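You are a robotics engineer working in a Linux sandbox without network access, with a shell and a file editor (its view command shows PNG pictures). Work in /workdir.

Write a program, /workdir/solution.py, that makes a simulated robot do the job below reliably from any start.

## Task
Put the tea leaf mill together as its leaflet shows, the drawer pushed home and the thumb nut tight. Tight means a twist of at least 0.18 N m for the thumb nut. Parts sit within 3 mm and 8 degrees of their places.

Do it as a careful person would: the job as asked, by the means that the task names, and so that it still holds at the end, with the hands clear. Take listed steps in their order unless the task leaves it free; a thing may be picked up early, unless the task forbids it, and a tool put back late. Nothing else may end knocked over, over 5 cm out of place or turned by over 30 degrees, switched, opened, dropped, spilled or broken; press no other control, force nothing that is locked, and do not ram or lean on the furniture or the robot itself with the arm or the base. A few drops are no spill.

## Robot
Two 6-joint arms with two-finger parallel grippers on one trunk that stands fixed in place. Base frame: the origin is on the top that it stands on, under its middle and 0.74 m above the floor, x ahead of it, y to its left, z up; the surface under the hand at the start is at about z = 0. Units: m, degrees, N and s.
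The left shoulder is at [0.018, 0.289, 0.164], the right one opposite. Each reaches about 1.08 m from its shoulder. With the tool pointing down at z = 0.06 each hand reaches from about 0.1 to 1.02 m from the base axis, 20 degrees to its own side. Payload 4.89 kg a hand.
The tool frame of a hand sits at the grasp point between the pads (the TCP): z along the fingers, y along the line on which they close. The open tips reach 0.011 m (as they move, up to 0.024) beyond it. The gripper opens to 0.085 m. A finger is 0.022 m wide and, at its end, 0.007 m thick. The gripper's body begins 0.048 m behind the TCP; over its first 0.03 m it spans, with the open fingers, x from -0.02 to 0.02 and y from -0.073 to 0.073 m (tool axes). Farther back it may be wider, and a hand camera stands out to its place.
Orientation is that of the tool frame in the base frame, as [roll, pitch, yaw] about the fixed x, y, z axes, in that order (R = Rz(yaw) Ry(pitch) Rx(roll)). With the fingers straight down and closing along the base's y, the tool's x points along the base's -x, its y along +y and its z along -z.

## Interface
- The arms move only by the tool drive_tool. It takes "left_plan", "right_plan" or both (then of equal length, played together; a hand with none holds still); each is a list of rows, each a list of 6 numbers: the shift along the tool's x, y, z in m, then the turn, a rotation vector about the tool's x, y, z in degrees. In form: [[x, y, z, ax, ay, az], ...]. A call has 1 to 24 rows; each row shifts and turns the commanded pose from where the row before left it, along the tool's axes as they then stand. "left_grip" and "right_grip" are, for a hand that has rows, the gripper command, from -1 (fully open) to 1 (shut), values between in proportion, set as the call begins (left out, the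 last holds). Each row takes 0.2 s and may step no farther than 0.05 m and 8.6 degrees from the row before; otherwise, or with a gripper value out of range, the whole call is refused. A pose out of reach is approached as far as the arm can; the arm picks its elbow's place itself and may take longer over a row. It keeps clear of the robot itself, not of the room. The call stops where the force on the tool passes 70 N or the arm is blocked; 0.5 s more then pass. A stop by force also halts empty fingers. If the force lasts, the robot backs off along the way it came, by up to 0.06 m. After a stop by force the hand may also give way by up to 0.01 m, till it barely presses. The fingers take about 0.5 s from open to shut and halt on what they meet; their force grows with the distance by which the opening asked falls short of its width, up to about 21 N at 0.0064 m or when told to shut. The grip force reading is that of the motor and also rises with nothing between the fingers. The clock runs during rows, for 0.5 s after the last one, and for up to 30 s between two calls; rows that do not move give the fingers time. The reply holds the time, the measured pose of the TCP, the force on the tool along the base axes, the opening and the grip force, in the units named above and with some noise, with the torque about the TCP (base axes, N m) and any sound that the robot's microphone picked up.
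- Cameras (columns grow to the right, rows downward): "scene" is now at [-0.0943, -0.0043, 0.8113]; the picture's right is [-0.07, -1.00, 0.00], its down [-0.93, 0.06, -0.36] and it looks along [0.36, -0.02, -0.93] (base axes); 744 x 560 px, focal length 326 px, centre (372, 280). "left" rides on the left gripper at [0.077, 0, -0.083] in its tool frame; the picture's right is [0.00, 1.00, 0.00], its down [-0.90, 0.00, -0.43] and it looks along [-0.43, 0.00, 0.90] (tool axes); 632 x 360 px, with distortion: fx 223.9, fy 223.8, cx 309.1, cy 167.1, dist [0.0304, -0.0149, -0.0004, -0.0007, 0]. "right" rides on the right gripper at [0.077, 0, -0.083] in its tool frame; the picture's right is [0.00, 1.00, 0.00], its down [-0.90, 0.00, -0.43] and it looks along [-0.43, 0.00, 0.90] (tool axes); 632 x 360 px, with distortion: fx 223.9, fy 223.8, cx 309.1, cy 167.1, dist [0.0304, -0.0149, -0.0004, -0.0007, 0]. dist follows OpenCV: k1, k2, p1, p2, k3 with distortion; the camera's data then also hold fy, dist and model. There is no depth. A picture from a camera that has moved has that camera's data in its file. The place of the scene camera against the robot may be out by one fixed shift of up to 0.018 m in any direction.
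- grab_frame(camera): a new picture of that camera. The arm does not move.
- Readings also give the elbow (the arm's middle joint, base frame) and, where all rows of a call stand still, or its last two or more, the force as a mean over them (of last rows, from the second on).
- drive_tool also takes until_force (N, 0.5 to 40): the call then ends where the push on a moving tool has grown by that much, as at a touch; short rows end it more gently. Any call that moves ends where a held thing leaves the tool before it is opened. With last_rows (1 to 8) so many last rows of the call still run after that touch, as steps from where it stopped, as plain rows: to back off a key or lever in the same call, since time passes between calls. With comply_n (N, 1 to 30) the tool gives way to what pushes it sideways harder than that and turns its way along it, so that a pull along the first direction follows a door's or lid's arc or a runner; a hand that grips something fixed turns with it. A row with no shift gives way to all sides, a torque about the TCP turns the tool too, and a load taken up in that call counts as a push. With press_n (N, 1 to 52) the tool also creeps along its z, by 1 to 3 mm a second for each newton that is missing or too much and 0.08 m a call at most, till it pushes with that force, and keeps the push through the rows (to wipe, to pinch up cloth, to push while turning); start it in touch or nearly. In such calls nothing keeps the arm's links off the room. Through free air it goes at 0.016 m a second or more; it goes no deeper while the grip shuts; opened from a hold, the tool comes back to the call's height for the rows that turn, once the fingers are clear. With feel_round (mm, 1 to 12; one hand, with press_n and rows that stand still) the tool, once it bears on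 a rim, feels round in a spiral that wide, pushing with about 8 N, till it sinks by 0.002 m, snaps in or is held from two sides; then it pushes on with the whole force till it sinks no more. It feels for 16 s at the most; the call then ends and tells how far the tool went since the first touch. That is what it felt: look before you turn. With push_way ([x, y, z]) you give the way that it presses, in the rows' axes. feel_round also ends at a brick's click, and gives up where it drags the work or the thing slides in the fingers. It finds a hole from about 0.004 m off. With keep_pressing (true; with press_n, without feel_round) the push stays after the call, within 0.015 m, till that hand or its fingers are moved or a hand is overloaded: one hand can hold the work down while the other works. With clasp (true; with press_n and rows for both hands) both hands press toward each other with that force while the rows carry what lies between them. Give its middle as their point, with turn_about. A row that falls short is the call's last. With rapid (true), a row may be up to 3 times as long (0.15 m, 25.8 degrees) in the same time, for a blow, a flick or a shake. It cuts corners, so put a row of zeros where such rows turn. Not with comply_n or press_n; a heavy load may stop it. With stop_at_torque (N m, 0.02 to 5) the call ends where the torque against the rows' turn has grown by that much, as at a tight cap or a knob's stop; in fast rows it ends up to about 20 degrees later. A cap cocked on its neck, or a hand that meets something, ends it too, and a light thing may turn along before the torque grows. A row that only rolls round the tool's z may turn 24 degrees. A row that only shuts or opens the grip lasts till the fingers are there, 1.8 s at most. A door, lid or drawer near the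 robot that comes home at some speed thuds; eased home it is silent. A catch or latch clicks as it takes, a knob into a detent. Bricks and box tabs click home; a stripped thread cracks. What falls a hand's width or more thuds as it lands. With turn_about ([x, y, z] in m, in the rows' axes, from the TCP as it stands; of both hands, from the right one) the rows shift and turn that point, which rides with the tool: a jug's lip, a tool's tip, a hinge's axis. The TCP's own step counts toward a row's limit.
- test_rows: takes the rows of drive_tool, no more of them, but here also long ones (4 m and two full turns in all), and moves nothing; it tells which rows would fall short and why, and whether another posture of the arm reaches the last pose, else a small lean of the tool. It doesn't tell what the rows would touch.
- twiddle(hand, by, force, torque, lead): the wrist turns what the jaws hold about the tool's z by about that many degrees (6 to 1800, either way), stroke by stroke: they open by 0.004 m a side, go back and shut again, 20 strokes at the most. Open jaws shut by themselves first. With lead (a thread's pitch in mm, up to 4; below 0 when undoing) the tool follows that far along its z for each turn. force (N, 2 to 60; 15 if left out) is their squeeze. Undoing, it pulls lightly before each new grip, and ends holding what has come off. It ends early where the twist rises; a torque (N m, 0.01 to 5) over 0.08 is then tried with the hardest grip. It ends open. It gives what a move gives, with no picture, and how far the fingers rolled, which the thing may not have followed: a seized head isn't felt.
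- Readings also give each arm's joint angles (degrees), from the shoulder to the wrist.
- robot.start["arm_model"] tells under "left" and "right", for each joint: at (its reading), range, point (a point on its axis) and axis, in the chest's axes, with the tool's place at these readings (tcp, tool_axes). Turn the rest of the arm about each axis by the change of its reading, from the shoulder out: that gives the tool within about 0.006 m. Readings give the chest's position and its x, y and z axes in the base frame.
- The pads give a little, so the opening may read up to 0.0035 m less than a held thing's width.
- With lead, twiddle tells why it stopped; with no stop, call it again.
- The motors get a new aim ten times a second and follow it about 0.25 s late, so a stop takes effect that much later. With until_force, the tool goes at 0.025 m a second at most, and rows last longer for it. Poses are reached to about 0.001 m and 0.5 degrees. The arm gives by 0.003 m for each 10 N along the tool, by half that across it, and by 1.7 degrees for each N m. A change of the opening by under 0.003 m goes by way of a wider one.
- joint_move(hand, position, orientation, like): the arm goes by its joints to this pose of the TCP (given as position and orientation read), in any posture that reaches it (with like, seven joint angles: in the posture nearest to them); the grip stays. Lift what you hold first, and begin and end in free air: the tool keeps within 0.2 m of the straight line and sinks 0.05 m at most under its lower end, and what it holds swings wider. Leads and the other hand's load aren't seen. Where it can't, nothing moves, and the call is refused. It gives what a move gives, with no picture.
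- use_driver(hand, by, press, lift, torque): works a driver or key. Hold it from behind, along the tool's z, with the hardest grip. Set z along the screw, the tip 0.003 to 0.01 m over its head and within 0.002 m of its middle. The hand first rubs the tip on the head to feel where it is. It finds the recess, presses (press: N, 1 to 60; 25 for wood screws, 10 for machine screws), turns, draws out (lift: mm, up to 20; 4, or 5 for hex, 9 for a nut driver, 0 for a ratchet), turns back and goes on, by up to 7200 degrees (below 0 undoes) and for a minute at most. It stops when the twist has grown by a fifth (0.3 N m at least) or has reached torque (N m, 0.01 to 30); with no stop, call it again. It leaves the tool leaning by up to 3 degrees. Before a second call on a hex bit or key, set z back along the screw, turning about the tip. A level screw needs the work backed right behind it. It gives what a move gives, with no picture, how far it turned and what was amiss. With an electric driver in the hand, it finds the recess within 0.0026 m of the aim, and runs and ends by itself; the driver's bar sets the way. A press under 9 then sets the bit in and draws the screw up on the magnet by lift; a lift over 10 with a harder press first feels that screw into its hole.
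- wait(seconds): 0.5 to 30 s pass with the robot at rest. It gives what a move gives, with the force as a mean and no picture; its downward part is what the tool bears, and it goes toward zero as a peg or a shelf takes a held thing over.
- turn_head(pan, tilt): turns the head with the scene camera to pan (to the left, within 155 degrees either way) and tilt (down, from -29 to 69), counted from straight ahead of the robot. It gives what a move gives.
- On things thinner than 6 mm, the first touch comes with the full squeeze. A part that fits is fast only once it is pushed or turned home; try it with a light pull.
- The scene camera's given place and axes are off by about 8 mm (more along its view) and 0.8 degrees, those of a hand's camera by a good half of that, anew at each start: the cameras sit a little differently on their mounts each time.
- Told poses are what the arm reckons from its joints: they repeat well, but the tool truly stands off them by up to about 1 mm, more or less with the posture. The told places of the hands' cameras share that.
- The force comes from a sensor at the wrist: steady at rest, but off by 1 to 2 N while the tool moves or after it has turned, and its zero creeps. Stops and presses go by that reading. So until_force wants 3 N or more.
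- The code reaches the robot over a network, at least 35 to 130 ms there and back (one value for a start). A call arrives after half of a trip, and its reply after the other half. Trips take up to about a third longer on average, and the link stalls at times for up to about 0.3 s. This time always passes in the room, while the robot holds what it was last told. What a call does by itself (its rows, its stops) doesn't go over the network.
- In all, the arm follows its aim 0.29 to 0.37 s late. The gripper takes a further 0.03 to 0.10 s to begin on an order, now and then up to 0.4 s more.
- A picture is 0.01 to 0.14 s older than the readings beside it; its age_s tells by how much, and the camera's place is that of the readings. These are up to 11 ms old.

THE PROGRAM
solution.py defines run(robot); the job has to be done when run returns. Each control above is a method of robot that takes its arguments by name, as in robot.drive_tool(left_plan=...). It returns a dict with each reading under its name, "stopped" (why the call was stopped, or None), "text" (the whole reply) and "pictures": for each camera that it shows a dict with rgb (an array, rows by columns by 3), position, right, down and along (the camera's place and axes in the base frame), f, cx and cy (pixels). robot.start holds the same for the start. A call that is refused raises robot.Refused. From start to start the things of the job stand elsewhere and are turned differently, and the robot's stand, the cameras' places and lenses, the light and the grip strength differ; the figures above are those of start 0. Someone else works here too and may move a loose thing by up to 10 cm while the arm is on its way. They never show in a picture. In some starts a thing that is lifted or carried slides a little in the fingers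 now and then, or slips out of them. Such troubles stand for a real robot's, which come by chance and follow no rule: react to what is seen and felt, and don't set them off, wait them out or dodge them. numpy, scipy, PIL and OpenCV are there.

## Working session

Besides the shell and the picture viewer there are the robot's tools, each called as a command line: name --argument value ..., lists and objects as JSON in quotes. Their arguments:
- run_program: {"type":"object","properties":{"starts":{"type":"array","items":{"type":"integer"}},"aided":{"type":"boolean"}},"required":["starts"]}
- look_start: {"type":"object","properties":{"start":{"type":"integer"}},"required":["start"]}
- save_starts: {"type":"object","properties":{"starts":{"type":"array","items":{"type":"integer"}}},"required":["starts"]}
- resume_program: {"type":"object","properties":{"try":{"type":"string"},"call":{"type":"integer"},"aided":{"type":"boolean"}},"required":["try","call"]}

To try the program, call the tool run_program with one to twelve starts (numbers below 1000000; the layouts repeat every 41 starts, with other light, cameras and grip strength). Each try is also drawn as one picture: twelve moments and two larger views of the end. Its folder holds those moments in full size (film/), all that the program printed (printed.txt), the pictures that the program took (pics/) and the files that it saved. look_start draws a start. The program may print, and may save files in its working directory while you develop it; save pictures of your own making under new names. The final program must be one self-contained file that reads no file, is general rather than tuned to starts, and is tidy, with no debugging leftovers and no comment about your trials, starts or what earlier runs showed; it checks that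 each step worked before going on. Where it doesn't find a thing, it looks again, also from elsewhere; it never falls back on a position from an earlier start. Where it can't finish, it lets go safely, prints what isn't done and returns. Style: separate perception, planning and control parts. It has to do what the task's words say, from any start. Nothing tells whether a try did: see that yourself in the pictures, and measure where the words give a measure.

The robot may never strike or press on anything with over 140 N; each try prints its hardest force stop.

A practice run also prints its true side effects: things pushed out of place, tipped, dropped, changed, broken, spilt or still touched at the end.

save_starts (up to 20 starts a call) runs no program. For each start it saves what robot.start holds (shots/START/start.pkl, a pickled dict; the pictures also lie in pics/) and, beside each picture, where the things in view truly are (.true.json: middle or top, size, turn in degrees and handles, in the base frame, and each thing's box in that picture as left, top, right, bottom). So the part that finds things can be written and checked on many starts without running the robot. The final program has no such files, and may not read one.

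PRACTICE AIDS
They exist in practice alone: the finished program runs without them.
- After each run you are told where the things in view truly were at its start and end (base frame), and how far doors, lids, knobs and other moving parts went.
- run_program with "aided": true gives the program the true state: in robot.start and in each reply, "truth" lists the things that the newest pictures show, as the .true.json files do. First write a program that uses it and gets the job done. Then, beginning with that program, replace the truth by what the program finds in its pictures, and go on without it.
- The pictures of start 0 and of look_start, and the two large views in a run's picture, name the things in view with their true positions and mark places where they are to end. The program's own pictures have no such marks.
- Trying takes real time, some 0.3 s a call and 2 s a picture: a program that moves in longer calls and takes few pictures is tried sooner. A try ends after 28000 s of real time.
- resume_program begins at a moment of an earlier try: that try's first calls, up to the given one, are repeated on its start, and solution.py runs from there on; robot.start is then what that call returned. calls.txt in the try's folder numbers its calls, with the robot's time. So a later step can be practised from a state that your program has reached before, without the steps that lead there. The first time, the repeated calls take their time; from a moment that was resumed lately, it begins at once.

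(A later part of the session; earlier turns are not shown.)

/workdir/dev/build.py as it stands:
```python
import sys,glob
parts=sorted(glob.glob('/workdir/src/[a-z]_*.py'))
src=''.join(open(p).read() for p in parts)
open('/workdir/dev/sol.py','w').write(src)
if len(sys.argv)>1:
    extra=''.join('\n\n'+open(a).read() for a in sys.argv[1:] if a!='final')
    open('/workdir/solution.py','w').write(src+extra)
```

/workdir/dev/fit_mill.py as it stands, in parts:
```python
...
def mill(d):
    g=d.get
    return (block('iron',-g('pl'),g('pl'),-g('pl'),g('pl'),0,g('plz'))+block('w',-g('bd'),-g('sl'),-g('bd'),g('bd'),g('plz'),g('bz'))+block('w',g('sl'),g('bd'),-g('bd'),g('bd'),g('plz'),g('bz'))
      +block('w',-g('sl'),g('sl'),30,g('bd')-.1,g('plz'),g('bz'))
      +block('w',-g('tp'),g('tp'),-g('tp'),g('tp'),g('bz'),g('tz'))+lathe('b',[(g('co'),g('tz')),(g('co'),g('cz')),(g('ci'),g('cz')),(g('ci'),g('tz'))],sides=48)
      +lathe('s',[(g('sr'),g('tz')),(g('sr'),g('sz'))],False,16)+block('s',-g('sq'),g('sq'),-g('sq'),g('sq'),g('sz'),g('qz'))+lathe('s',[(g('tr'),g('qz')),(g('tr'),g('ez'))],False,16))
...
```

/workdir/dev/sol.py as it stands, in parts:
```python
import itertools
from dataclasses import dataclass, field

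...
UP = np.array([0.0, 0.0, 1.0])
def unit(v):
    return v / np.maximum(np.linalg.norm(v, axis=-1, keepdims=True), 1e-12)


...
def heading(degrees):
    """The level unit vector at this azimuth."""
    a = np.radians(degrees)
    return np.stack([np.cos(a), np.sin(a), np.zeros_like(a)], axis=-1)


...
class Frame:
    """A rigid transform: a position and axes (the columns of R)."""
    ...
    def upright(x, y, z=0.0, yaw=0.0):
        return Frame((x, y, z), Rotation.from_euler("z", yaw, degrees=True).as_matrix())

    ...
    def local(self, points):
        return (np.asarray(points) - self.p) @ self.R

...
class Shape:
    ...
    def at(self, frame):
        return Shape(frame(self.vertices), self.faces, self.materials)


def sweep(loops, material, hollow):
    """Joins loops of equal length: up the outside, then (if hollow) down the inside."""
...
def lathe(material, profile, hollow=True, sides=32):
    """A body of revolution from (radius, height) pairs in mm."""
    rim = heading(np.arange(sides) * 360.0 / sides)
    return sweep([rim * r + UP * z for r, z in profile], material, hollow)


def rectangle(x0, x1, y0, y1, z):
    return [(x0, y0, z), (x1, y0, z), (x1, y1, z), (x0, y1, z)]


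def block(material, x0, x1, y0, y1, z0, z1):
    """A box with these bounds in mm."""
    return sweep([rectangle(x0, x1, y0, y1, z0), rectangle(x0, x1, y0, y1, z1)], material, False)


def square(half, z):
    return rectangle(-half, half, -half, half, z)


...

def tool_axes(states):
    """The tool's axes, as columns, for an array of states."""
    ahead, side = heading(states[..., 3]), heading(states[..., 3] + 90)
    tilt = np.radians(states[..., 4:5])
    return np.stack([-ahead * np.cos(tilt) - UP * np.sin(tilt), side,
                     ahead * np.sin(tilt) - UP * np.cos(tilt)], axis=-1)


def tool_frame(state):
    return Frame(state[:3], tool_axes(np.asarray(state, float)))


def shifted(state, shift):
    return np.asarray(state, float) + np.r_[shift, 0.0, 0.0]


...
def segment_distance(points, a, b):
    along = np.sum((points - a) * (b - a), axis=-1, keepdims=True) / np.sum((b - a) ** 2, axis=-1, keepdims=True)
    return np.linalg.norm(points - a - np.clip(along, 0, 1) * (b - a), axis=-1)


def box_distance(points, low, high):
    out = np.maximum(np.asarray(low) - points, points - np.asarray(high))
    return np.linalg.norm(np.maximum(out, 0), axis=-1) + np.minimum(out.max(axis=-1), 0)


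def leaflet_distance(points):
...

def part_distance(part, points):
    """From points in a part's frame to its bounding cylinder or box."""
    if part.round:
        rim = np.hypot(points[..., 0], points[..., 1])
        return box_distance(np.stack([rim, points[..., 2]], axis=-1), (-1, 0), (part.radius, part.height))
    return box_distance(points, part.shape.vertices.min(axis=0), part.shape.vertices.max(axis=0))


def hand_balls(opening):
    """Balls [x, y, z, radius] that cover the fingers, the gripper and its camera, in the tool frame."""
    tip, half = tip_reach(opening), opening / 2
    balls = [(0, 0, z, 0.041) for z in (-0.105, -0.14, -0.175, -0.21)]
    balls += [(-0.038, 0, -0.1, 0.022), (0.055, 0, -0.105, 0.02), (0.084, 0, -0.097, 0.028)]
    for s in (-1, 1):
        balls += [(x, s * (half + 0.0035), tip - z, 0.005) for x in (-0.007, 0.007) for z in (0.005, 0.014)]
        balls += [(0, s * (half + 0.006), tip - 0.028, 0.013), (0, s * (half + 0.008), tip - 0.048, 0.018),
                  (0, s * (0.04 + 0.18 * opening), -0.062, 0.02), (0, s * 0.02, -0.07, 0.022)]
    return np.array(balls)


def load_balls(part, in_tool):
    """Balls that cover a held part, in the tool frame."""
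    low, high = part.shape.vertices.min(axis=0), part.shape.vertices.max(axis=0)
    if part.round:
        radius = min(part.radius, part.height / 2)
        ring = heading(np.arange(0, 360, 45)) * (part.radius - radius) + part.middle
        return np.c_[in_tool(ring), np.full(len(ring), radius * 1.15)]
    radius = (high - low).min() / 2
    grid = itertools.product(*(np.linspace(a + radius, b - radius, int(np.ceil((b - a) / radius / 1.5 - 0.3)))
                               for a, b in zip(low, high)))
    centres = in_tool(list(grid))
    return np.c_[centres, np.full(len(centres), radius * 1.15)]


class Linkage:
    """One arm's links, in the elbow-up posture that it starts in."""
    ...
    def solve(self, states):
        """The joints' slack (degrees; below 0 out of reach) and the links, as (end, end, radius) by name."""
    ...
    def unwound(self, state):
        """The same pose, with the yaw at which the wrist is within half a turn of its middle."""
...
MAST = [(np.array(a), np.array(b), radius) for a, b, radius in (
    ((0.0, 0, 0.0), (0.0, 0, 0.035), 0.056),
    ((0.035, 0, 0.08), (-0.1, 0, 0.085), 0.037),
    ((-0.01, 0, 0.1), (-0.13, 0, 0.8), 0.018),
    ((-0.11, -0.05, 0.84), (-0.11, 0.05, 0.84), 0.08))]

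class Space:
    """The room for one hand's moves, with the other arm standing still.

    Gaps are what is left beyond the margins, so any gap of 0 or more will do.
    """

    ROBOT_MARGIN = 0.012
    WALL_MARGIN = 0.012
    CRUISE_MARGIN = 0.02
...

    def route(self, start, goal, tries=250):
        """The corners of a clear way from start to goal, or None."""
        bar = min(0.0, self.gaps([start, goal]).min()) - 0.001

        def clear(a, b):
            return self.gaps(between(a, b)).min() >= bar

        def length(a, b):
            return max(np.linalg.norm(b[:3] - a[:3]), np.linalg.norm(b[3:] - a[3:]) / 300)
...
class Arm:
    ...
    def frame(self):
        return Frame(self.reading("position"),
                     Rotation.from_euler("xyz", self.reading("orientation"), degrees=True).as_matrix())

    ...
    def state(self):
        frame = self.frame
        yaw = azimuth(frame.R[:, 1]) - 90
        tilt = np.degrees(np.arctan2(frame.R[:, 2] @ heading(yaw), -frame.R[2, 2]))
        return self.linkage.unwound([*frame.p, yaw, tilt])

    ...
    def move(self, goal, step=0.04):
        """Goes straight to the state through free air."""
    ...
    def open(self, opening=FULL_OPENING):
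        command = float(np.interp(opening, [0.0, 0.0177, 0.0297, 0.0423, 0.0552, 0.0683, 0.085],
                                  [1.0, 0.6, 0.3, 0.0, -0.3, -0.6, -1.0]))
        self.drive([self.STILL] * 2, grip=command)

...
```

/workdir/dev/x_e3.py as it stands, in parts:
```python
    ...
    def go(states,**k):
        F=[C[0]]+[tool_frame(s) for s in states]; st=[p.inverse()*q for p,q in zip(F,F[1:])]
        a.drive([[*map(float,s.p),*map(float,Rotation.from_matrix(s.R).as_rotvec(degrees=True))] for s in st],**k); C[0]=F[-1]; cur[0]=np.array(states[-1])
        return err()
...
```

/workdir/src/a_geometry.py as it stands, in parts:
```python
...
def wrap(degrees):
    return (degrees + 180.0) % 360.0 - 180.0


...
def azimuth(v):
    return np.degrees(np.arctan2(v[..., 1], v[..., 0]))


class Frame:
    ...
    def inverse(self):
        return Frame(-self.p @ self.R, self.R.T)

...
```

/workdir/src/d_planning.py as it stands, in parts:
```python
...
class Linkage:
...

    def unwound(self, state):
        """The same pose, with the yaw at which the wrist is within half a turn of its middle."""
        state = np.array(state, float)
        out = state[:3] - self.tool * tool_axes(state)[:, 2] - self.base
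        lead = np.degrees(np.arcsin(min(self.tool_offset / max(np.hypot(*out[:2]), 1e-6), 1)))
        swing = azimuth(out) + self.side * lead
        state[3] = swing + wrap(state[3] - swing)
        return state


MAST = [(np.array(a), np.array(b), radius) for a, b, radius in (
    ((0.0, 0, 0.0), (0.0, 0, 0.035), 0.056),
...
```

View /workdir/m.png

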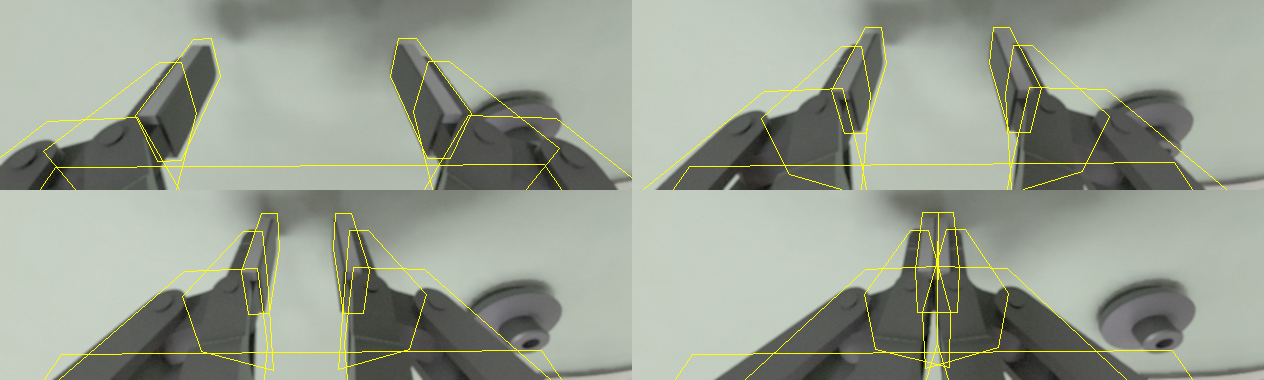

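```bash
cd /workdir && cat > src/b_parts.py <<'E'


# =============================================================================
# The things of the job (lengths of shapes in mm, all others in m)
# =============================================================================


@dataclass(frozen=True)
class Hold:
    """A way to take an upright part between the pads."""

    point: tuple  # in the part's frame: what the pads meet on, and the lowest that they may reach
    width: float
    tilts: tuple  # of the tool, the best first
    yaws: tuple = ()  # of the tool against the part; none where any will do


@dataclass(frozen=True, eq=False)
class Thing:
    """Its frame lies in its foot, with z up as it stands in the finished mill."""

    name: str
    shape: Shape
    round: bool = False
    seat: tuple = ()  # its place in the mill's frame
    holds: tuple = ()  # to fit it
    spare_holds: tuple = ()  # only to fetch it from an awkward place

    @cached_property
    def bounds(self):
        return self.shape.vertices.min(axis=0), self.shape.vertices.max(axis=0)

    @property
    def height(self):
        return float(self.bounds[1][2])

    @property
    def middle(self):
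        return (self.bounds[0] + self.bounds[1]) / 2

    @cached_property
    def radius(self):
        return float(np.linalg.norm((self.shape.vertices - self.middle)[:, :2], axis=1).max())


FACING_FRONT = Rotation.from_euler("x", 90, degrees=True).as_matrix()
ANY_TILT = (0, -32, -50)

# The drawer's slot opens toward the mill's -y; the crank is to point along its +x.
MILL = Thing(
    "mill base",
    block("iron", -65.5, 65.5, -65.5, 65.5, 0, 11.5)
    + block("walnut", -52.6, -29.1, -52.6, 52.6, 11.5, 50.8)
    + block("walnut", 29.1, 52.6, -52.6, 52.6, 11.5, 50.8)
    + block("walnut", -29.1, 29.1, 30, 52.5, 11.5, 50.8)
    + block("walnut", -55.1, 55.1, -55.1, 55.1, 50.8, 75)
    + lathe("brass", [(32.9, 75), (32.9, 81.4), (25.5, 81.4), (25.5, 75)], sides=48)
    + lathe("steel", [(5.1, 75), (5.1, 148)], hollow=False, sides=16)
    + block("steel", -3.7, 3.7, -3.7, 3.7, 148, 158)
    + lathe("steel", [(2.8, 158), (2.8, 170)], hollow=False, sides=16),
    holds=(Hold((0, 0, 0.112), 0.010, (0,)),))
SPINDLE_TIP = 0.170

DRAWER = Thing(
    "powder drawer",
    sweep([rectangle(-28, 28, -40, 40, 0), rectangle(-28, 28, -40, 40, 34),
           rectangle(-24, 24, -36, 36, 34), rectangle(-24, 24, -36, 36, 4)], "beech", False)
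    + lathe("brass", [(3.5, 40), (3.5, 49), (7, 51), (7, 61)], False, 16).at(Frame((0, 0, 0.017), FACING_FRONT)),
    seat=(0, -0.010, 0.014),
    holds=(Hold((0, -0.025, 0.008), 0.056, (-32, -20), (-90,)), Hold((0, -0.025, 0.008), 0.056, (0,), (90,))),
    spare_holds=(*(Hold((0, y, 0.008), 0.056, ANY_TILT, (-90, 90)) for y in (-0.02, 0, 0.02)),
                 *(Hold((0, y, 0.014), 0.004, (0, -20), (0, 180)) for y in (-0.038, 0.038)),
                 *(Hold((x, 0, 0.014), 0.004, (0, -32), (-90, 90)) for x in (-0.026, 0.026))))
CONE = Thing(
    "burr cone",
    lathe("ceramic", [(16, 0), (16, 9), (10, 26), (5.5, 26), (5.5, 0)]),
    round=True, seat=(0, 0, 0.075),
    holds=(Hold((0, 0, 0.002), 0.032, (-32, -42)),),
    spare_holds=(Hold((0, 0, 0.002), 0.032, ANY_TILT),))
RING = Thing(
    "burr ring",
    lathe("iron", [(24, 0), (24, 20), (19.5, 20), (19.5, 0)]),
    round=True, seat=(0, 0, 0.075),
    holds=(Hold((0, 0, 0.008), 0.048, (-32, -42)),),
    spare_holds=(Hold((0, 0, 0.004), 0.048, ANY_TILT),))
HOPPER = Thing(
    "copper hopper",
    lathe("copper", [(27, 0), (27, 19), (29, 46), (29, 50), (27, 50), (25.5, 19), (25.5, 0)]),
    round=True, seat=(0, 0, 0.081),
    holds=(Hold((0, 0, 0.025), 0.058, (-32, 0)),),
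    spare_holds=(Hold((0, 0, 0.025), 0.058, ANY_TILT),))
LID = Thing(
    "hopper lid",
    lathe("iron", [(24, 0), (24, 5.5), (29, 5.5), (29, 9.5), (11, 12), (11, 22.8), (5.3, 22.8), (5.3, 0)]),
    round=True, seat=(0, 0, 0.125),
    holds=(Hold((0, 0, 0.014), 0.023, (0, -32)),),
    spare_holds=(Hold((0, 0, 0.014), 0.023, ANY_TILT),))
CRANK = Thing(
    "mill crank",
    sweep([square(10, 0), square(10, 10.6), square(4.1, 10.6), square(4.1, 0)], "steel", True)
    + block("steel", 10, 76, -5.9, 5.9, 1, 5.3)
    + lathe("walnut", [(7.6, 6.2), (10.5, 15.5), (10.5, 30), (7.5, 35)], False, 16).at(Frame((0.072, 0, 0))),
    seat=(0, 0, 0.147),
    holds=(Hold((0, 0, 0.002), 0.020, (0,), (0, 180)), Hold((0, 0, 0.002), 0.020, (-25,), (180,))),
    spare_holds=(Hold((0, 0, 0.002), 0.020, ANY_TILT, (180,)), Hold((0.072, 0, 0.014), 0.021, ANY_TILT)))
NUT = Thing(
    "thumb nut",
    lathe("brass", [(7, 0), (7, 4), (13.4, 4), (13.4, 15), (2.9, 15), (2.9, 0)]),
    round=True, seat=(0, 0, 0.158),
    holds=(Hold((0, 0, 0.005), 0.028, (0,)),),
    spare_holds=(Hold((0, 0, 0.003), 0.028, ANY_TILT),))

STEPS = (DRAWER, CONE, RING, HOPPER, LID, CRANK, NUT)  # in the leaflet's order

# The leaflet leans back from its foot line: x points behind it, y along the line.
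LEAFLET_HALF_WIDTH, LEAFLET_TOP, LEAFLET_LEAN, LEAFLET_DEPTH = 0.21, 0.265, 0.134, 0.193
LEAFLET = Thing("leaflet", sweep([rectangle(0, 193, -210, 210, 0), rectangle(133, 135, -210, 210, 265)], "paper", False))

FULL_OPENING = 0.085


def tip_reach(opening):
    """How far the finger tips reach beyond the TCP."""
    return float(np.interp(opening, [0.0, 0.018, 0.030, 0.042, 0.055, 0.068, 0.085],
                           [0.0240, 0.0242, 0.0235, 0.0222, 0.0200, 0.0166, 0.0109]))


@dataclass
class World:
    """What is known of the room. Places are frames in the robot's base frame."""

    wall: float = 0.52  # y of the wall along the table's left edge
    places: dict = field(default_factory=dict)  # thing: where it stands or lies by itself
    fitted: list = field(default_factory=list)

    def seat(self, part):
        return self.places[MILL] * Frame(part.seat)
E
sed -i 's/^from dataclasses import dataclass, field/from dataclasses import dataclass, field\nfrom functools import cached_property/' src/a_geometry.py
python3 - <<'E'
p='/workdir/src/d_planning.py'; s=open(p).read()
a=s.index('def part_distance'); b=s.index('def hand_balls')
s=s[:a]+'''def thing_distance(thing, points):
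    """From points in a thing's frame to a simple hull of it."""
    if thing is LEAFLET:
        return leaflet_distance(points) - 0.007
    if thing is MILL:
        return np.min([box_distance(points, (-0.066, -0.066, 0), (0.066, 0.066, 0.012)),
                       box_distance(points, (-0.055, -0.055, 0), (0.055, 0.055, 0.078)),
                       segment_distance(points, UP * 0.08, UP * (SPINDLE_TIP - 0.004)) - 0.005], axis=0)
    if thing.round:
        rim = np.hypot(points[..., 0], points[..., 1])
        return box_distance(np.stack([rim, points[..., 2]], axis=-1), (-1, 0), (thing.radius, thing.height))
    return box_distance(points, *thing.bounds)


'''+s[b:]
s=s.replace("low, high = part.shape.vertices.min(axis=0), part.shape.vertices.max(axis=0)","low, high = part.bounds")
a=s.index('class Space'); b=s.index('    def route(')
s=s[:a]+'''def arm_capsules(linkage, state):
    """An arm with its hand, as (end, end, radius)."""
    hand = tool_frame(state)
    return [(a[0], b[0], radius) for a, b, radius in linkage.solve(state[None])[1].values()] + [
        (*hand([(0, -0.04, -0.05), (0, 0.04, -0.05)]), 0.04),
        (*hand([(0, -0.04, -0.01), (0, 0.04, -0.01)]), 0.025),
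        (*hand([(0, 0, -0.1), (0.084, 0, -0.097)]), 0.03)]


class Space:
    """The room for one hand's moves, with the other arm standing still.

    Gaps are what is left beyond the margins, so any gap of 0 or more will do.
    """

    HAND_MARGIN, LINK_MARGIN = 0.032, 0.042  # from the arms, as the robot itself keeps them
    ROOM_MARGIN = 0.012
    CRUISE_MARGIN, CLOSE_MARGIN = 0.02, 0.003
    CRUISE_FLOOR = 0.06  # over all loose parts, wherever they are

    def __init__(self, world, linkage, opening, load=None, other_arm=()):
        self.world, self.linkage, self.other_arm = world, linkage, other_arm
        self.balls = hand_balls(opening)
        self.bare = len(self.balls)
        if load is not None:
            self.balls = np.vstack([self.balls, load_balls(*load)])

    def gaps(self, states, close=False, touching=()):
        """The gap at each state; close work may go low, and among the things it is touching."""
        states = np.atleast_2d(states)
        slack, links = self.linkage.solve(states)
        hand = states[:, None, :3] + np.einsum("nij,bj->nbi", tool_axes(states), self.balls[:, :3])
        points, radii = [hand], [self.balls[:, 3]]
        for name, count in (("hand", 2), ("knuckle", 4), ("wrist", 4), ("forearm", 10),
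                            ("elbow", 4), ("upper arm", 10), ("shoulder", 4)):
            a, b, radius = links[name]
            points.append(np.linspace(a, b, count, axis=1))
            radii.append(np.full(count, radius))
        points, radii = np.concatenate(points, axis=1), np.concatenate(radii)
        held, outer = len(self.balls), len(self.balls) + 6
        apart = np.full(len(radii), self.LINK_MARGIN)
        apart[:held], apart[self.bare:held] = self.HAND_MARGIN, self.CLOSE_MARGIN

        def least(distances, margins):
            return (distances - (radii + margins)[:distances.shape[1]]).min(axis=1)

        gaps = [(slack - 3) / 300, least(self.world.wall - points[..., 1], self.ROOM_MARGIN)]
        gaps += [least(segment_distance(points, a, b) - radius, self.ROOM_MARGIN) for a, b, radius in MAST]
        gaps += [least(segment_distance(points, a, b) - radius, apart) for a, b, radius in self.other_arm]
        for name, count in (("base", outer), ("shoulder", outer), ("upper arm", outer), ("forearm", self.bare)):
            a, b, radius = links[name]
            gaps.append(least(segment_distance(points[:, :count], a[:, None], b[:, None]) - radius, apart))
        gaps.append(least(hand[:, :7, 2], 0.008) if close else least(hand[..., 2], self.CRUISE_FLOOR))
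        places = {**self.world.places, **{part: self.world.seat(part) for part in self.world.fitted}}
        for thing, place in places.items():
            if thing not in touching and (close or thing not in STEPS or place.p[2] > 0.03):
                reach = points if thing in (MILL, LEAFLET) else hand
                gaps.append(least(thing_distance(thing, place.local(reach)),
                                  self.CLOSE_MARGIN if close else self.CRUISE_MARGIN))
        return np.min(gaps, axis=0)

'''+s[b:]
s+='''

CAMERA_IN_TOOL = np.array([0.077, 0.0, -0.083])
CLEAR_SIGHT = unit(np.array([-0.2, 0.0, 1.0]))  # from the camera, well clear of the fingers
ALL_YAWS = np.arange(0, 360, 15.0)


def viewing_state(target, yaw, tilt, distance):
    axes = tool_axes(np.array([0, 0, 0, yaw, tilt], float))
    return np.r_[target - axes @ (CAMERA_IN_TOOL + distance * CLEAR_SIGHT), yaw, tilt]


def holding_state(hold, place, yaw, tilt):
    """The state that puts the pads on the hold. Tilted pads meet it near their lowest corner."""
    across, _, pointing = tool_axes(np.array([0, 0, 0, yaw, tilt], float)).T
    tip = place(hold.point) - 0.0066 * np.clip(tilt / 30, -1, 1) * across * (1, 1, 0) + 0.011 * abs(across[2]) * UP
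    return np.r_[tip - tip_reach(hold.width) * pointing, yaw, tilt]


def backed_off(state, distance):
    return shifted(state, -distance * tool_axes(state)[:, 2])


def gape(hold):
    """The opening with which the fingers go round a hold."""
    return min(hold.width + 0.024, FULL_OPENING)


@dataclass
class Choice:
    """A way for one hand (states, the first of them reached through free air), and a rest for the other."""

    side: str
    way: np.ndarray
    rest: np.ndarray
    score: float
    index: int


class Planner:
    """Chooses among ways for the hands."""

    ENOUGH = 0.015  # a gap beyond this is no better

    def __init__(self, world, linkages, states):
        self.world, self.linkages = world, linkages
        self.states = states  # tells a hand's present state

    def space(self, side, opening, load=None, rest=None):
        other = OTHER[side]
        rest = self.states(other) if rest is None else rest
        return Space(self.world, self.linkages[side], opening, load, arm_capsules(self.linkages[other], rest))

    def rests(self, side):
        """States in which an idle arm may wait, swung to all sides."""
        linkage = self.linkages[side]
        space, rests = Space(self.world, linkage, FULL_OPENING), []
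        for swing in (0, 15, 30, 45, 65, 90, 125, -30, -60, -85):
            swing *= linkage.side
            foot = linkage.base * (1, 1, 0) + linkage.tool_offset * heading(swing - 90 * linkage.side)
            options = np.array([[*(foot + reach * heading(swing) + z * UP), swing, 0] for reach, z in
                                ((0.62, 0.45), (0.48, 0.5), (0.34, 0.45), (0.34, 0.62), (0.26, 0.7))])
            over_table = (options[:, 0] > -0.25) & (options[:, 0] < 0.72) & (options[:, 1] > -0.8)
            rests += list(options[over_table & (space.gaps(options) >= 0)][:1])
        return rests

    def choose(self, side, ways, costs, opening, load=None, close=True, touching=()):
        """The clearest of the ways, less its cost, or None where none is clear."""
        linkage, other = self.linkages[side], OTHER[side]
        ways = np.array(ways, float)
        for way in ways:
            way[:, 3] += linkage.unwound(way[0])[3] - way[0, 3]
        costs = np.asarray(costs) + 1e-5 * np.abs(ways[:, 0, 3] - self.states(side)[3])

        def scores(space, among):
            gaps = space.gaps(ways[among].reshape(-1, 5), close, touching).reshape(len(among), -1).min(axis=1)
            return np.where(gaps >= 0, np.minimum(gaps, self.ENOUGH) - costs[among], -np.inf)

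        alone = scores(Space(self.world, linkage, opening, load), np.arange(len(ways)))
        among, best = np.flatnonzero(alone > -np.inf), None
        for count, rest in enumerate([self.states(other), *self.rests(other)]):
            bother = 0.004 + 0.0002 * count if count else 0.0
            among = among[alone[among] - bother > (-np.inf if best is None else best.score)]
            if not len(among):
                break
            together = scores(self.space(side, opening, load, rest), among) - bother
            if together.max() > (-np.inf if best is None else best.score):
                index = among[together.argmax()]
                best = Choice(side, ways[index], rest, together.max(), index)
        return best

    def take(self, side, thing, place, hold, tilt, yaws):
        """The way down to a hold."""
        grips = [holding_state(hold, place, yaw, tilt) for yaw in yaws]
        ways = [[backed_off(grip, back) for back in (0.1, 0.05, 0.025, 0)] for grip in grips]
        return self.choose(side, ways, np.zeros(len(ways)), gape(hold), touching=(thing,))
'''
s=s.replace("def tool_axes(states):","OTHER = {\"left\": \"right\", \"right\": \"left\"}\n\n\ndef tool_axes(states):",1)
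open(p,'w').write(s)
E
python3 dev/build.py && cat > dev/truth.py <<'E'
from sol import *
import pickle,json
np.set_printoptions(suppress=True,precision=3,linewidth=200)
def load(p): return pickle.load(open(p,'rb'))
BYNAME={p.name:p for p in STEPS}; BYNAME['leaflet']=LEAFLET; BYNAME['leaf mill base']=MILL
def true_place(th):
    c=np.array(th['centre']); n=th['name']
    F=Frame.upright(c[0],c[1],th['foot_top_z'][0],th['yaw'])
    if n=='leaflet': return Frame.upright(c[0],c[1],0,th['yaw']+90)*Frame((-0.0965,0,0))
    if n=='powder drawer': return F*Frame((0,0.0105,0))
    if n=='mill crank': return F*Frame((-0.0365,0,0))
    return F
def true_world(things):
    w=World()
    for th in things: w.places[BYNAME[th['name']]]=true_place(th)
    return w
def shot_things(s):
    T={}
    for c in('scene','left','right'):
        for th in json.load(open(f'/workdir/shots/{s}/pics/000_{c}.true.json'))['things']: T[th['name']]=th
    return list(T.values())
EDGES={int(k):v for k,v in json.load(open('/workdir/dev/edges.json')).items()} if 0 else None
E
cat dev/edges.json
```

```text
{"0": 0.546, "1": 0.552, "2": 0.694, "3": 0.702, "4": 0.6, "5": 0.556, "6": 0.592, "7": 0.596, "8": 0.55, "9": 0.708, "10": 0.542, "11": 0.594, "12": 0.602, "13": 0.594, "14": 0.482, "15": 0.502, "16": 0.55, "17": 0.496, "18": 0.45, "19": 0.6, "20": 0.604, "21": 0.486, "22": 0.6, "23": 0.706, "24": 0.698, "25": 0.592, "26": 0.696, "27": 0.502, "28": 0.6, "29": 0.698, "30": 0.502, "31": 0.696, "32": 0.506, "33": 0.508, "34": 0.494, "35": 0.596, "36": 0.498, "37": 0.706, "38": 0.6, "39": 0.548}
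```

```bash
cd /workdir && sed -i '$d' dev/truth.py && cat >> dev/truth.py <<'E'
EDGES={int(k):min((0.5,0.55,0.6,0.7),key=lambda e:abs(e-v)) for k,v in json.load(open('/workdir/dev/edges.json')).items()}; EDGES[18]=0.7
def setup(s):
    d=load(f'/workdir/shots/{s}/start.pkl'); w=true_world(shot_things(s)); w.wall=EDGES[s]+0.02
    L={h:Linkage(d['arm_model'][h],np.array(d['chest position'])) for h in('left','right')}
    S={'left':np.array([0.68,0.29,0.45,0,0]),'right':np.array([0.68,-0.29,0.45,0,0])}
    return w,Planner(w,L,S.get),S
E
cat > dev/feas.py <<'E'
from truth import *
import time,sys
def opts(P,side,thing,holds):
    pl=P.world.places[thing]; out=[]
    for i,h in enumerate(holds):
        for t in h.tilts:
            c=P.take(side,thing,pl,h,t,[pl.yaw+y for y in h.yaws] if h.yaws else ALL_YAWS)
            if c: 
                out.append((i,t,round(c.score*1000)))
                if len(out)>1: return out
    return out
for s in range(int(sys.argv[1]),40,2):
    w,P,S=setup(s); t0=time.time()
    if s==0: print(np.array(P.rests('left')),np.array(P.rests('right')))
    for th in STEPS:
        if th not in w.places: continue
        r=opts(P,'right',th,th.holds)
        if not r:
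            l=opts(P,'left',th,th.holds); rs=opts(P,'right',th,th.spare_holds); ls=opts(P,'left',th,th.spare_holds)
            print(s,th.name,np.round(w.places[th].p[:2]*1000),'wall',w.wall,'L',l,'Rspare',rs,'Lspare',ls,'' if l or rs or ls else '<<<<<< NONE',flush=True)
        del w.places[th]
E
(OMP_NUM_THREADS=1 python3 dev/feas.py 0 > /tmp/f0 & OMP_NUM_THREADS=1 python3 dev/feas.py 1 > /tmp/f1; wait); time cat /tmp/f0 /tmp/f1
```

```text
[[  0.68    0.286   0.45    0.      0.   ]
 [  0.423   0.378   0.45   15.      0.   ]
 [  0.352   0.434   0.7    30.      0.   ]
 [  0.53   -0.006   0.45  -30.      0.   ]
 [  0.254  -0.184   0.45  -60.      0.   ]
 [ -0.02   -0.209   0.45  -85.      0.   ]] [[   0.68    -0.286    0.45    -0.       0.   ]
 [   0.694   -0.451    0.45   -15.       0.   ]
 [   0.664   -0.614    0.45   -30.       0.   ]
 [   0.593   -0.764    0.45   -45.       0.   ]
 [   0.384   -0.798    0.5    -65.       0.   ]
 [   0.194   -0.76     0.45   -90.       0.   ]
 [  -0.025   -0.775    0.45  -125.       0.   ]
 [   0.53     0.006    0.45    30.       0.   ]
 [   0.254    0.184    0.45    60.       0.   ]
 [  -0.019    0.209    0.45    85.       0.   ]]
4 mill crank [  66. -315.] wall 0.62 L [] Rspare [(1, -32, 14), (1, -50, 15)] Lspare [(1, 0, 9), (1, -32, 10)] 
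6 thumb nut [ 206. -344.] wall 0.62 L [] Rspare [(0, -32, 15), (0, -50, 15)] Lspare [(0, -32, 15), (0, -50, 15)] 
10 powder drawer [ 156. -209.] wall 0.5700000000000001 L [] Rspare [(0, -32, 14), (1, -32, 9)] Lspare [(0, 0, 8), (1, 0, 9)] 
10 hopper lid [ 162. -361.] wall 0.5700000000000001 L [] Rspare [(0, -50, 15)] Lspare [(0, -50, 11)] 
10 mill crank [ -12. -274.] wall 0.5700000000000001 L [(0, 0, 9)] Rspare [(0, -32, 10), (1, -50, 14)] Lspare [(0, 0, -2), (1, -32, -4)] 
12 thumb nut [ 107. -299.] wall 0.62 L [] Rspare [(0, -50, 14)] Lspare [(0, -50, 0)] 
14 powder drawer [168. 158.] wall 0.52 L [] Rspare [(0, -32, 5), (0, -50, 6)] Lspare [(0, -32, 9), (0, -50, 6)] 
14 thumb nut [  55. -191.] wall 0.52 L [(0, 0, 10)] Rspare [(0, -32, 15), (0, -50, 15)] Lspare [(0, 0, 10), (0, -32, 10)] 
16 powder drawer [ 135. -169.] wall 0.5700000000000001 L [(0, -20, -4), (1, 0, 6)] Rspare [(0, -32, 14), (0, -50, 14)] Lspare [(0, 0, 9), (0, -32, 9)] 
18 powder drawer [223. 299.] wall 0.72 L [] Rspare [(0, -32, 13), (1, -32, 9)] Lspare [(1, -50, 15), (2, -50, 15)] 
22 powder drawer [140. 210.] wall 0.62 L [(0, -32, -1)] Rspare [(0, -32, 10), (0, -50, 10)] Lspare [(0, -32, 4), (1, -32, 8)] 
28 thumb nut [ 275. -328.] wall 0.62 L [(0, 0, 9)] Rspare [(0, -32, 15), (0, -50, 15)] Lspare [(0, 0, 9), (0, -32, 15)] 
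30 mill crank [ 125. -207.] wall 0.52 L [(0, 0, 10)] Rspare [(1, -32, 9), (1, -50, 15)] Lspare [(0, 0, 8), (1, 0, 10)] 
34 mill crank [ 283. -308.] wall 0.52 L [(0, 0, 9), (1, -25, 8)] Rspare [(1, 0, 15), (1, -32, 15)] Lspare [(0, 0, 8), (0, -32, -2)] 
34 thumb nut [ 227. -386.] wall 0.52 L [] Rspare [(0, -32, 15), (0, -50, 15)] Lspare [(0, -32, 15), (0, -50, 15)] 
36 mill crank [ 250. -324.] wall 0.52 L [(0, 0, 2)] Rspare [(1, 0, 15), (1, -32, 15)] Lspare [(0, 0, 2), (1, 0, 10)] 
36 thumb nut [ 179. -352.] wall 0.52 L [] Rspare [(0, -32, 3), (0, -50, 15)] Lspare [(0, -32, 2), (0, -50, 15)] 
1 thumb nut [ 260. -308.] wall 0.5700000000000001 L [(0, 0, 9)] Rspare [(0, -32, 15), (0, -50, 15)] Lspare [(0, 0, 9), (0, -32, 15)] 
3 powder drawer [395. 428.] wall 0.72 L [(0, -20, 14), (1, 0, 14)] Rspare [(2, 0, 14), (4, 0, 15)] Lspare [(0, 0, 14), (0, -32, 14)] 
9 thumb nut [ 127. -319.] wall 0.72 L [] Rspare [(0, -50, 15)] Lspare [(0, -50, 9)] 
11 mill crank [ 220. -273.] wall 0.62 L [(0, 0, 10), (1, -25, 1)] Rspare [(1, 0, 15), (1, -32, 15)] Lspare [(0, 0, 8), (1, 0, 10)] 
15 powder drawer [149.   9.] wall 0.52 L [] Rspare [(0, 0, 1), (0, -32, 14)] Lspare [(0, 0, 1), (0, -32, 14)] 
19 hopper lid [ 168. -348.] wall 0.62 L [(0, -32, -6)] Rspare [(0, -50, 15)] Lspare [(0, -32, -6), (0, -50, 15)] 
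23 mill crank [102.  39.] wall 0.72 L [] Rspare [(1, 0, 15), (1, -32, 15)] Lspare [(1, 0, 15), (1, -32, 15)] 
25 powder drawer [122. 206.] wall 0.62 L [(0, -20, 2)] Rspare [(0, -50, 9), (1, -32, -4)] Lspare [(1, -32, -1), (2, -32, 8)] 
27 thumb nut [ 237. -304.] wall 0.52 L [(0, 0, -3)] Rspare [(0, -32, 15), (0, -50, 15)] Lspare [(0, 0, -3), (0, -32, 15)] 
31 burr ring [145. 560.] wall 0.72 L [(0, -32, 14), (0, -42, 7)] Rspare [(0, -50, 12)] Lspare [(0, -32, 14)] 
31 mill crank [131. -45.] wall 0.72 L [(1, -25, -3)] Rspare [(1, 0, 15), (1, -32, 15)] Lspare [(0, -32, 2), (1, 0, 15)] 
31 thumb nut [  99. -211.] wall 0.72 L [(0, 0, 10)] Rspare [(0, -32, 15), (0, -50, 15)] Lspare [(0, 0, 10), (0, -32, 10)] 
33 thumb nut [ 245. -453.] wall 0.52 L [(0, 0, 9)] Rspare [(0, -32, 15), (0, -50, 15)] Lspare [(0, 0, 9), (0, -32, 15)] 
35 mill crank [ 142. -216.] wall 0.62 L [(0, 0, 9), (1, -25, 9)] Rspare [(1, -32, 15), (1, -50, 15)] Lspare [(0, 0, 9), (0, -32, 9)] 
37 burr ring [167. 495.] wall 0.72 L [(0, -42, 15)] Rspare [] Lspare [(0, -50, 15)] 
39 thumb nut [ 229. -385.] wall 0.5700000000000001 L [] Rspare [(0, -32, 15), (0, -50, 15)] Lspare [(0, -32, 15), (0, -50, 15)] 
real	0m0.002s
user	0m0.002s
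sys	0m0.000s
```

```bash
cd /workdir && sed -i 's/Hold((0, -0.025, 0.008), 0.056, (-32, -20), (-90,)), Hold((0, -0.025, 0.008), 0.056, (0,), (90,))/Hold((0, -0.025, 0.008), 0.056, (-32, -42), (-90,)), Hold((0, -0.027, 0.008), 0.056, (0,), (90,))/' src/b_parts.py && python3 - <<'E'
p='/workdir/src/d_planning.py'; s=open(p).read()
a=s.index('def backed_off')
s=s[:a]+'''def placing_state(in_tool, goal, yaw=None):
    """The state that stands a held thing upright at the goal; a round one may have any yaw."""
    up = in_tool.R[:, 2]
    tilt = np.degrees(np.arctan2(-up[0], -up[2]))
    if yaw is None:
        yaw = goal.yaw - (tool_frame([0, 0, 0, 0, tilt]) * in_tool).yaw
    return np.r_[goal.p - tool_frame([0, 0, 0, yaw, tilt])(in_tool.p), yaw, tilt]


def backed_off(state, distance):
    return shifted(state, -distance * tool_axes(state)[:, 2])


def gape(hold):
    """The opening with which the fingers go round a hold."""
    return min(hold.width + 0.024, FULL_OPENING)


@dataclass
class Choice:
    """A way for one hand (states, the first of them reached through free air), and a rest for the other."""

    side: str
    way: np.ndarray
    rest: np.ndarray
    score: float


@dataclass
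class Grasp:
    """How a thing is to be taken up and, unless it is then to be fitted, where it is to go."""

    hold: Hold
    choice: Choice
    in_tool: Frame
    spot: Frame = None


class Planner:
    """Chooses among ways for the hands."""

    ENOUGH = 0.015  # a gap beyond this is no better
    DRAWER_OUT, DRAWER_RELEASE = -0.105, -0.080  # along the mill's y: the drawer before its slot; the TCP as it lets go

    def __init__(self, world, linkages, states):
        self.world, self.linkages = world, linkages
        self.states = states  # tells a hand's present state

    def imagining(self, **changes):
        """A planner for the world with some things elsewhere, or (at None) taken away."""
        places = {**self.world.places, **dict(changes["moved"])}
        places = {thing: place for thing, place in places.items() if place is not None}
        return Planner(replace(self.world, places=places), self.linkages, self.states)

    def space(self, side, opening, load=None, rest=None):
        other = OTHER[side]
        rest = self.states(other) if rest is None else rest
        return Space(self.world, self.linkages[side], opening, load, arm_capsules(self.linkages[other], rest))

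    def rests(self, side):
        """States in which an idle arm may wait, swung to all sides."""
        linkage = self.linkages[side]
        options = []
        for swing in linkage.side * np.array([0, 15, 30, 45, 65, 90, 125, -30, -60, -85]):
            foot = linkage.base * (1, 1, 0) + linkage.tool_offset * heading(swing - 90 * linkage.side)
            options.append([[*(foot + reach * heading(swing) + z * UP), swing, 0] for reach, z in
                            ((0.62, 0.45), (0.48, 0.5), (0.34, 0.45), (0.34, 0.62), (0.26, 0.7))])
        options = np.array(options)
        clear = Space(self.world, linkage, FULL_OPENING).gaps(options.reshape(-1, 5)).reshape(len(options), -1) >= 0
        clear &= (options[..., 0] > -0.25) & (options[..., 0] < 0.72) & (options[..., 1] > -0.8)
        return [states[fine.argmax()] for states, fine in zip(options, clear) if fine.any()]

    def choose(self, side, ways, opening, load=None, close=True, touching=(), costs=0.0):
        """The clearest of the ways, less its cost, or None where none is clear."""
        linkage, other = self.linkages[side], OTHER[side]
        ways = np.array(ways, float)
        for way in ways:
            way[:, 3] += linkage.unwound(way[0])[3] - way[0, 3]
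        costs = costs + 1e-5 * np.abs(ways[:, 0, 3] - self.states(side)[3])

        def scores(space, among):
            gaps = space.gaps(ways[among].reshape(-1, 5), close, touching).reshape(len(among), -1).min(axis=1)
            return np.where(gaps >= 0, np.minimum(gaps, self.ENOUGH) - costs[among], -np.inf)

        among = np.arange(len(ways))
        alone = scores(Space(self.world, linkage, opening, load), among)
        if alone.max() == -np.inf:
            return None
        best, bar = None, -np.inf
        for count, rest in enumerate([self.states(other), *self.rests(other)]):
            bother = 0.006 + 0.0002 * count if count else 0.0
            among = among[alone[among] - bother > bar]
            if not len(among):
                break
            together = scores(self.space(side, opening, load, rest), among) - bother
            if together.max() > bar:
                bar = together.max()
                best = Choice(side, ways[among[together.argmax()]], rest, bar)
        return best

    def view(self, side, target, yaw, tilt, distance, opening=FULL_OPENING, load=None):
        """A state from which the camera sees the target, as near to this yaw and tilt as may be."""
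        turns = list(itertools.product(np.arange(-180, 180, 20), (0, -15, 15), (0, 0.05)))
        ways = [[viewing_state(target, yaw + turn, tilt + lean, distance + back)] for turn, lean, back in turns]
        costs = np.abs(turns) @ (2e-4, 4e-4, 0.1)
        return self.choose(side, ways, opening, load, close=False, costs=costs)

    def grasps(self, side, thing, holds):
        """Clear grasps of a thing where it stands, the best liked first."""
        place = self.world.places[thing]
        for hold in holds:
            for tilt, yaws in itertools.product(hold.tilts, [[place.yaw + yaw] for yaw in hold.yaws] or [ALL_YAWS]):
                grips = [holding_state(hold, place, yaw, tilt) for yaw in yaws]
                ways = [[backed_off(grip, back) for back in (0.1, 0.05, 0.025, 0)] for grip in grips]
                choice = self.choose(side, ways, gape(hold), touching=(thing,))
                if choice:
                    yield Grasp(hold, choice, tool_frame(choice.way[-1]).inverse() * place)

    def fitting(self, side, part, width, in_tool):
        """The way that brings a held part to its seat."""
        if part is DRAWER:
            mill = self.world.places[MILL]
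            out = placing_state(in_tool, mill * Frame((0, self.DRAWER_OUT, part.seat[2] + 0.0015)))
            inside = shifted(out, mill.R[:, 1] * (self.DRAWER_RELEASE - mill.local(out[:3])[1]))
            ways = [[shifted(out, UP * 0.1), shifted(out, UP * 0.05), out, inside]]
        else:
            seat, rise = self.world.seat(part), SPINDLE_TIP + 0.025 - part.seat[2]
            seated = [placing_state(in_tool, seat, yaw) for yaw in (ALL_YAWS if part.round else [None])]
            ways = [[shifted(state, UP * rise), shifted(state, UP * rise / 2), state] for state in seated]
            if part is NUT:
                swing = self.linkages[side].swing(seated[0])
                ways = [[*way, *(np.r_[way[-1][:3], swing + turn, 0] for turn in range(-150, 151, 30))]
                        for way in [[shifted(state, UP * rise), state]
                                    for state in [placing_state(in_tool, seat, swing)]]]
        return self.choose(side, ways, min(width + 0.016, FULL_OPENING), (part, in_tool),
                           touching=(MILL, part, *self.world.fitted))

    def setting_down(self, side, part, width, in_tool, spot):
        down = [placing_state(in_tool, spot, yaw) for yaw in (ALL_YAWS if part.round else [None])]
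        ways = [[shifted(state, UP * 0.08), shifted(state, UP * 0.04), state] for state in down]
        return self.choose(side, ways, min(width + 0.016, FULL_OPENING), (part, in_tool), touching=(part,))

    def direct(self, part):
        """A grasp from which the part can be fitted, or None."""
        for side in SIDES:
            for grasp in self.grasps(side, part, part.holds):
                if self.fitting(side, part, grasp.hold.width, grasp.in_tool):
                    return grasp
        return None

    def fittable(self, part):
        """Whether there is room at the mill to fit the part, wherever it comes from."""
        for side, hold in itertools.product(SIDES, part.holds):
            for tilt, yaw in itertools.product(hold.tilts, hold.yaws or (0,)):
                if self.fitting(side, part, hold.width, tool_frame(holding_state(hold, Frame(), yaw, tilt)).inverse()):
                    return True
        return False

    def free_spots(self, part):
        """Places on the table with room round them, those near the part and the middle first."""
        spots = np.array(list(itertools.product(np.arange(0.16, 0.5, 0.035), np.arange(-0.35, 0.36, 0.035), [0.01])))
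        room = [thing_distance(thing, place.local(spots)) for thing, place in self.world.places.items()
                if thing is not part]
        room += [np.linalg.norm((spots - linkage.base)[:, :2], axis=1) - 0.22 for linkage in self.linkages.values()]
        spots = spots[np.min(room, axis=0) > part.radius + 0.035] * (1, 1, 0)
        far = np.linalg.norm(spots - self.world.places[part].p, axis=1) + 0.7 * np.linalg.norm(spots - (0.3, 0, 0), axis=1)
        return spots[np.argsort(far)]

    def relay(self, part):
        """A grasp that takes the part from an awkward place to one from which it can be fitted, or None."""
        yaw = self.world.places[part].yaw
        grasps = [grasp for side in SIDES for grasp in itertools.islice(self.grasps(side, part, part.spare_holds), 3)]
        grasps.sort(key=lambda grasp: (grasp.choice.side != SIDES[0]) * 0.01 - min(grasp.choice.score, 0.008))
        for point in self.free_spots(part)[:25] if grasps else ():
            for turn in (0,) if part.round else (0, 45, -45, 90, -90, 135, -135, 180):
                spot = Frame.upright(*point, yaw + turn) * Frame(-part.middle * (1, 1, 0))
                grasp = next((grasp for grasp in grasps if self.setting_down(
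                    grasp.choice.side, part, grasp.hold.width, grasp.in_tool, spot)), None)
                again = grasp and self.imagining(moved={part: spot}).direct(part)
                if again and again.choice.score > 0.004:
                    return replace(grasp, spot=spot)
        return None

    def mill_move(self, parts):
        """The way that turns the mill by its spindle, and shifts it a little if need be, till these parts can be fitted."""
        mill, hold = self.world.places[MILL], MILL.holds[0]
        shifts = [np.zeros(3), *(heading(np.arange(0, 360, 45)) * 0.035)]
        moves = sorted(itertools.product((0, 25, -25, 50, -50, 80, -80, 110, -110, 145, -145, 180, -180), shifts),
                       key=lambda move: abs(move[0]) + 2000 * np.linalg.norm(move[1]))
        for turn, shift in moves[1:]:
            steps = np.linspace(0, 1, 3 + abs(turn) // 12)
            places = [Frame.upright(*(mill.p + shift * k), mill.yaw + turn * k) for k in steps]
            there = self.imagining(moved={MILL: places[-1]})
            if not self._mill_passes(places) or not all(there.fittable(part) for part in parts):
                continue
            ways = []
            for yaw in ALL_YAWS:
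                grips = [holding_state(hold, place, yaw + turn * k, 0) for place, k in zip(places, steps)]
                ways.append([shifted(grips[0], UP * 0.08), *grips, shifted(grips[-1], UP * 0.08)])
            for side in SIDES:
                choice = self.choose(side, ways, gape(hold), touching=(MILL, *self.world.fitted))
                if choice:
                    return choice
        return None

    def _mill_passes(self, places):
        corners = np.array(square(0.066, 0.012))
        outline = np.concatenate([np.linspace(a, b, 12) for a, b in zip(corners, np.roll(corners, 1, axis=0))])
        points = np.array([place(outline) for place in places])
        gaps = [thing_distance(thing, place.local(points)) for thing, place in self.world.places.items()
                if thing is not MILL]
        gaps += [segment_distance(points, a, b) - radius for a, b, radius in MAST]
        gaps = np.min(gaps, axis=(0, 2))
        return gaps.min() >= min(0.008, gaps[0] - 0.001)
'''
s=s.replace('OTHER = {"left": "right", "right": "left"}','SIDES = ("right", "left")  # the right hand first: the wall hems the left one in\nOTHER = {"left": "right", "right": "left"}')
a=s.index('    def unwound('); b=s.index('MAST = [')
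s=s[:a]+'''    def swing(self, state):
        """The azimuth of the arm's plane, which is the yaw with the wrist at its middle."""
        out = state[:3] - self.tool * tool_axes(state)[:, 2] - self.base
        lead = np.degrees(np.arcsin(min(self.tool_offset / max(np.hypot(*out[:2]), 1e-6), 1)))
        return azimuth(out) + self.side * lead

    def unwound(self, state):
        """The same pose, with the yaw at which the wrist is within half a turn of its middle."""
        state = np.array(state, float)
        swing = self.swing(state)
        state[3] = swing + wrap(state[3] - swing)
        return state


'''+s[b:]
s=s.replace('''    def imagining(self, **changes):''','''    def imagining(self, moved):''').replace('''{**self.world.places, **dict(changes["moved"])}''','''{**self.world.places, **moved}''').replace('imagining(moved=','imagining(')
open(p,'w').write(s)
E
sed -i 's/^from dataclasses import dataclass, field/from dataclasses import dataclass, field, replace/' src/a_geometry.py; python3 dev/build.py
cat > dev/feas.py <<'E'
from truth import *
import time,sys
def goto(P,S,c,load=None,opening=0.06):
    o=OTHER[c.side]; msg=''
    if np.abs(c.rest-S[o]).max()>1e-6:
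        if P.space(o,0.085).route(S[o],c.rest) is None: msg+='(no route for rest)'
        S[o]=c.rest
    if P.space(c.side,opening,load).route(S[c.side],c.way[0]) is None: msg+='(no route)'
    S[c.side]=c.way[0]; return msg
for s in ([int(a) for a in sys.argv[2:]] or range(int(sys.argv[1]),40,2)):
    w,P,S=setup(s); t0=time.time(); out=[]
    for th in STEPS:
        if th not in w.places: continue
        t1=time.time(); m=''
        todo=[p for p in STEPS if p not in w.fitted]
        if th is DRAWER and not all(P.fittable(p) for p in todo):
            bad=[p.name for p in todo if not P.fittable(p)]
            c=P.mill_move(todo)
            if not c: out.append('MILL STUCK '+str(bad)); break
            m+=goto(P,S,c); d=c.way[-1]-c.way[0]; M=w.places[MILL]; w.places[MILL]=Frame.upright(*(M.p+d[:3]),M.yaw+d[3]); S[c.side]=c.way[-1]
            m+='mill[%s %s %d %dmm]'%(','.join(b.split()[-1] for b in bad),c.side[0],d[3],np.linalg.norm(d[:3])*1000)
        g=P.direct(th)
        if not g:
            r=P.relay(th)
            if not r: out.append(th.name+' STUCK'); del w.places[th]; continue
            m+=goto(P,S,r.choice); c=P.setting_down(r.choice.side,th,r.hold.width,r.in_tool,r.spot); del w.places[th]; m+=goto(P,S,c,(th,r.in_tool)); w.places[th]=r.spot; m+='relay[%s %d]'%(r.choice.side[0],r.choice.way[0][4]); g=P.direct(th)
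        m+=goto(P,S,g.choice); del w.places[th]; c=P.fitting(g.choice.side,th,g.hold.width,g.in_tool); m+=goto(P,S,c,(th,g.in_tool)); w.fitted.append(th)
        if g.choice.side=='left': m+='LEFT'
        if m or time.time()-t1>3: out.append('%s:%s %.0fs'%(th.name.split()[-1],m,time.time()-t1))
    print(s,' | '.join(out),flush=True)
E
(OMP_NUM_THREADS=1 python3 dev/feas.py 0 > /tmp/f0 2>&1 & OMP_NUM_THREADS=1 python3 dev/feas.py 1 > /tmp/f1 2>&1; wait); cat /tmp/f0 /tmp/f1 | sort -n
```

```text
0 
1 nut:(no route for rest)LEFT 7s
2 drawer:mill[drawer r -25 0mm] 4s
3 drawer:LEFT 0s
4 crank:relay[r -32] 0s
5 
6 drawer:mill[drawer r 25 0mm]relay[l -20]LEFT 1s | nut:relay[r -32] 1s
7 drawer:mill[drawer r -25 0mm] 1s
8 
9 cone:(no route for rest) 6s | nut:relay[r -50] 1s
10 drawer:relay[r -32] 0s | lid:relay[r -50] 1s | crank:LEFT 0s
11 crank:LEFT 0s
12 nut:relay[r -50] 1s
13 drawer:mill[drawer r -50 0mm] 1s
14 drawer:mill[drawer r -25 0mm]relay[r -50] 1s | crank:LEFT 0s | nut:LEFT 0s
15 drawer:relay[r -32] 0s
16 drawer:mill[drawer r 50 0mm]LEFT 1s
17 
18 drawer:mill[drawer r 25 0mm]relay[r -32] 1s
19 drawer:mill[drawer r -25 0mm] 1s | lid:LEFT 1s
20 drawer:LEFT 0s
21 drawer:mill[drawer r -25 0mm] 0s
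22 drawer:mill[drawer r -25 0mm]LEFT 2s
23 crank:relay[r 0] 0s
24 drawer:mill[drawer r 50 35mm]LEFT 1s
25 drawer:relay[r -50] 1s
26 
27 nut:LEFT 1s
28 drawer:mill[drawer r 50 0mm] 0s | nut:(no route for rest)LEFT 9s
29 nut:LEFT 0s
30 crank:LEFT 0s
31 drawer:mill[drawer r -25 0mm] 0s | ring:LEFT 0s | crank:(no route for rest)LEFT 6s | nut:LEFT 0s
32 
33 drawer:mill[drawer r 25 0mm] 0s | nut:LEFT 1s
34 crank:LEFT 1s | nut:relay[r -32] 1s
35 drawer:mill[drawer r 25 0mm] 0s | crank:LEFT 1s
36 crank:relay[r 0] 0s | nut:relay[r -50] 1s
37 ring:LEFT 0s
38 drawer:mill[drawer r -50 0mm] 0s
39 drawer:mill[drawer r 25 0mm] 0s | nut:relay[r -32] 1s
```

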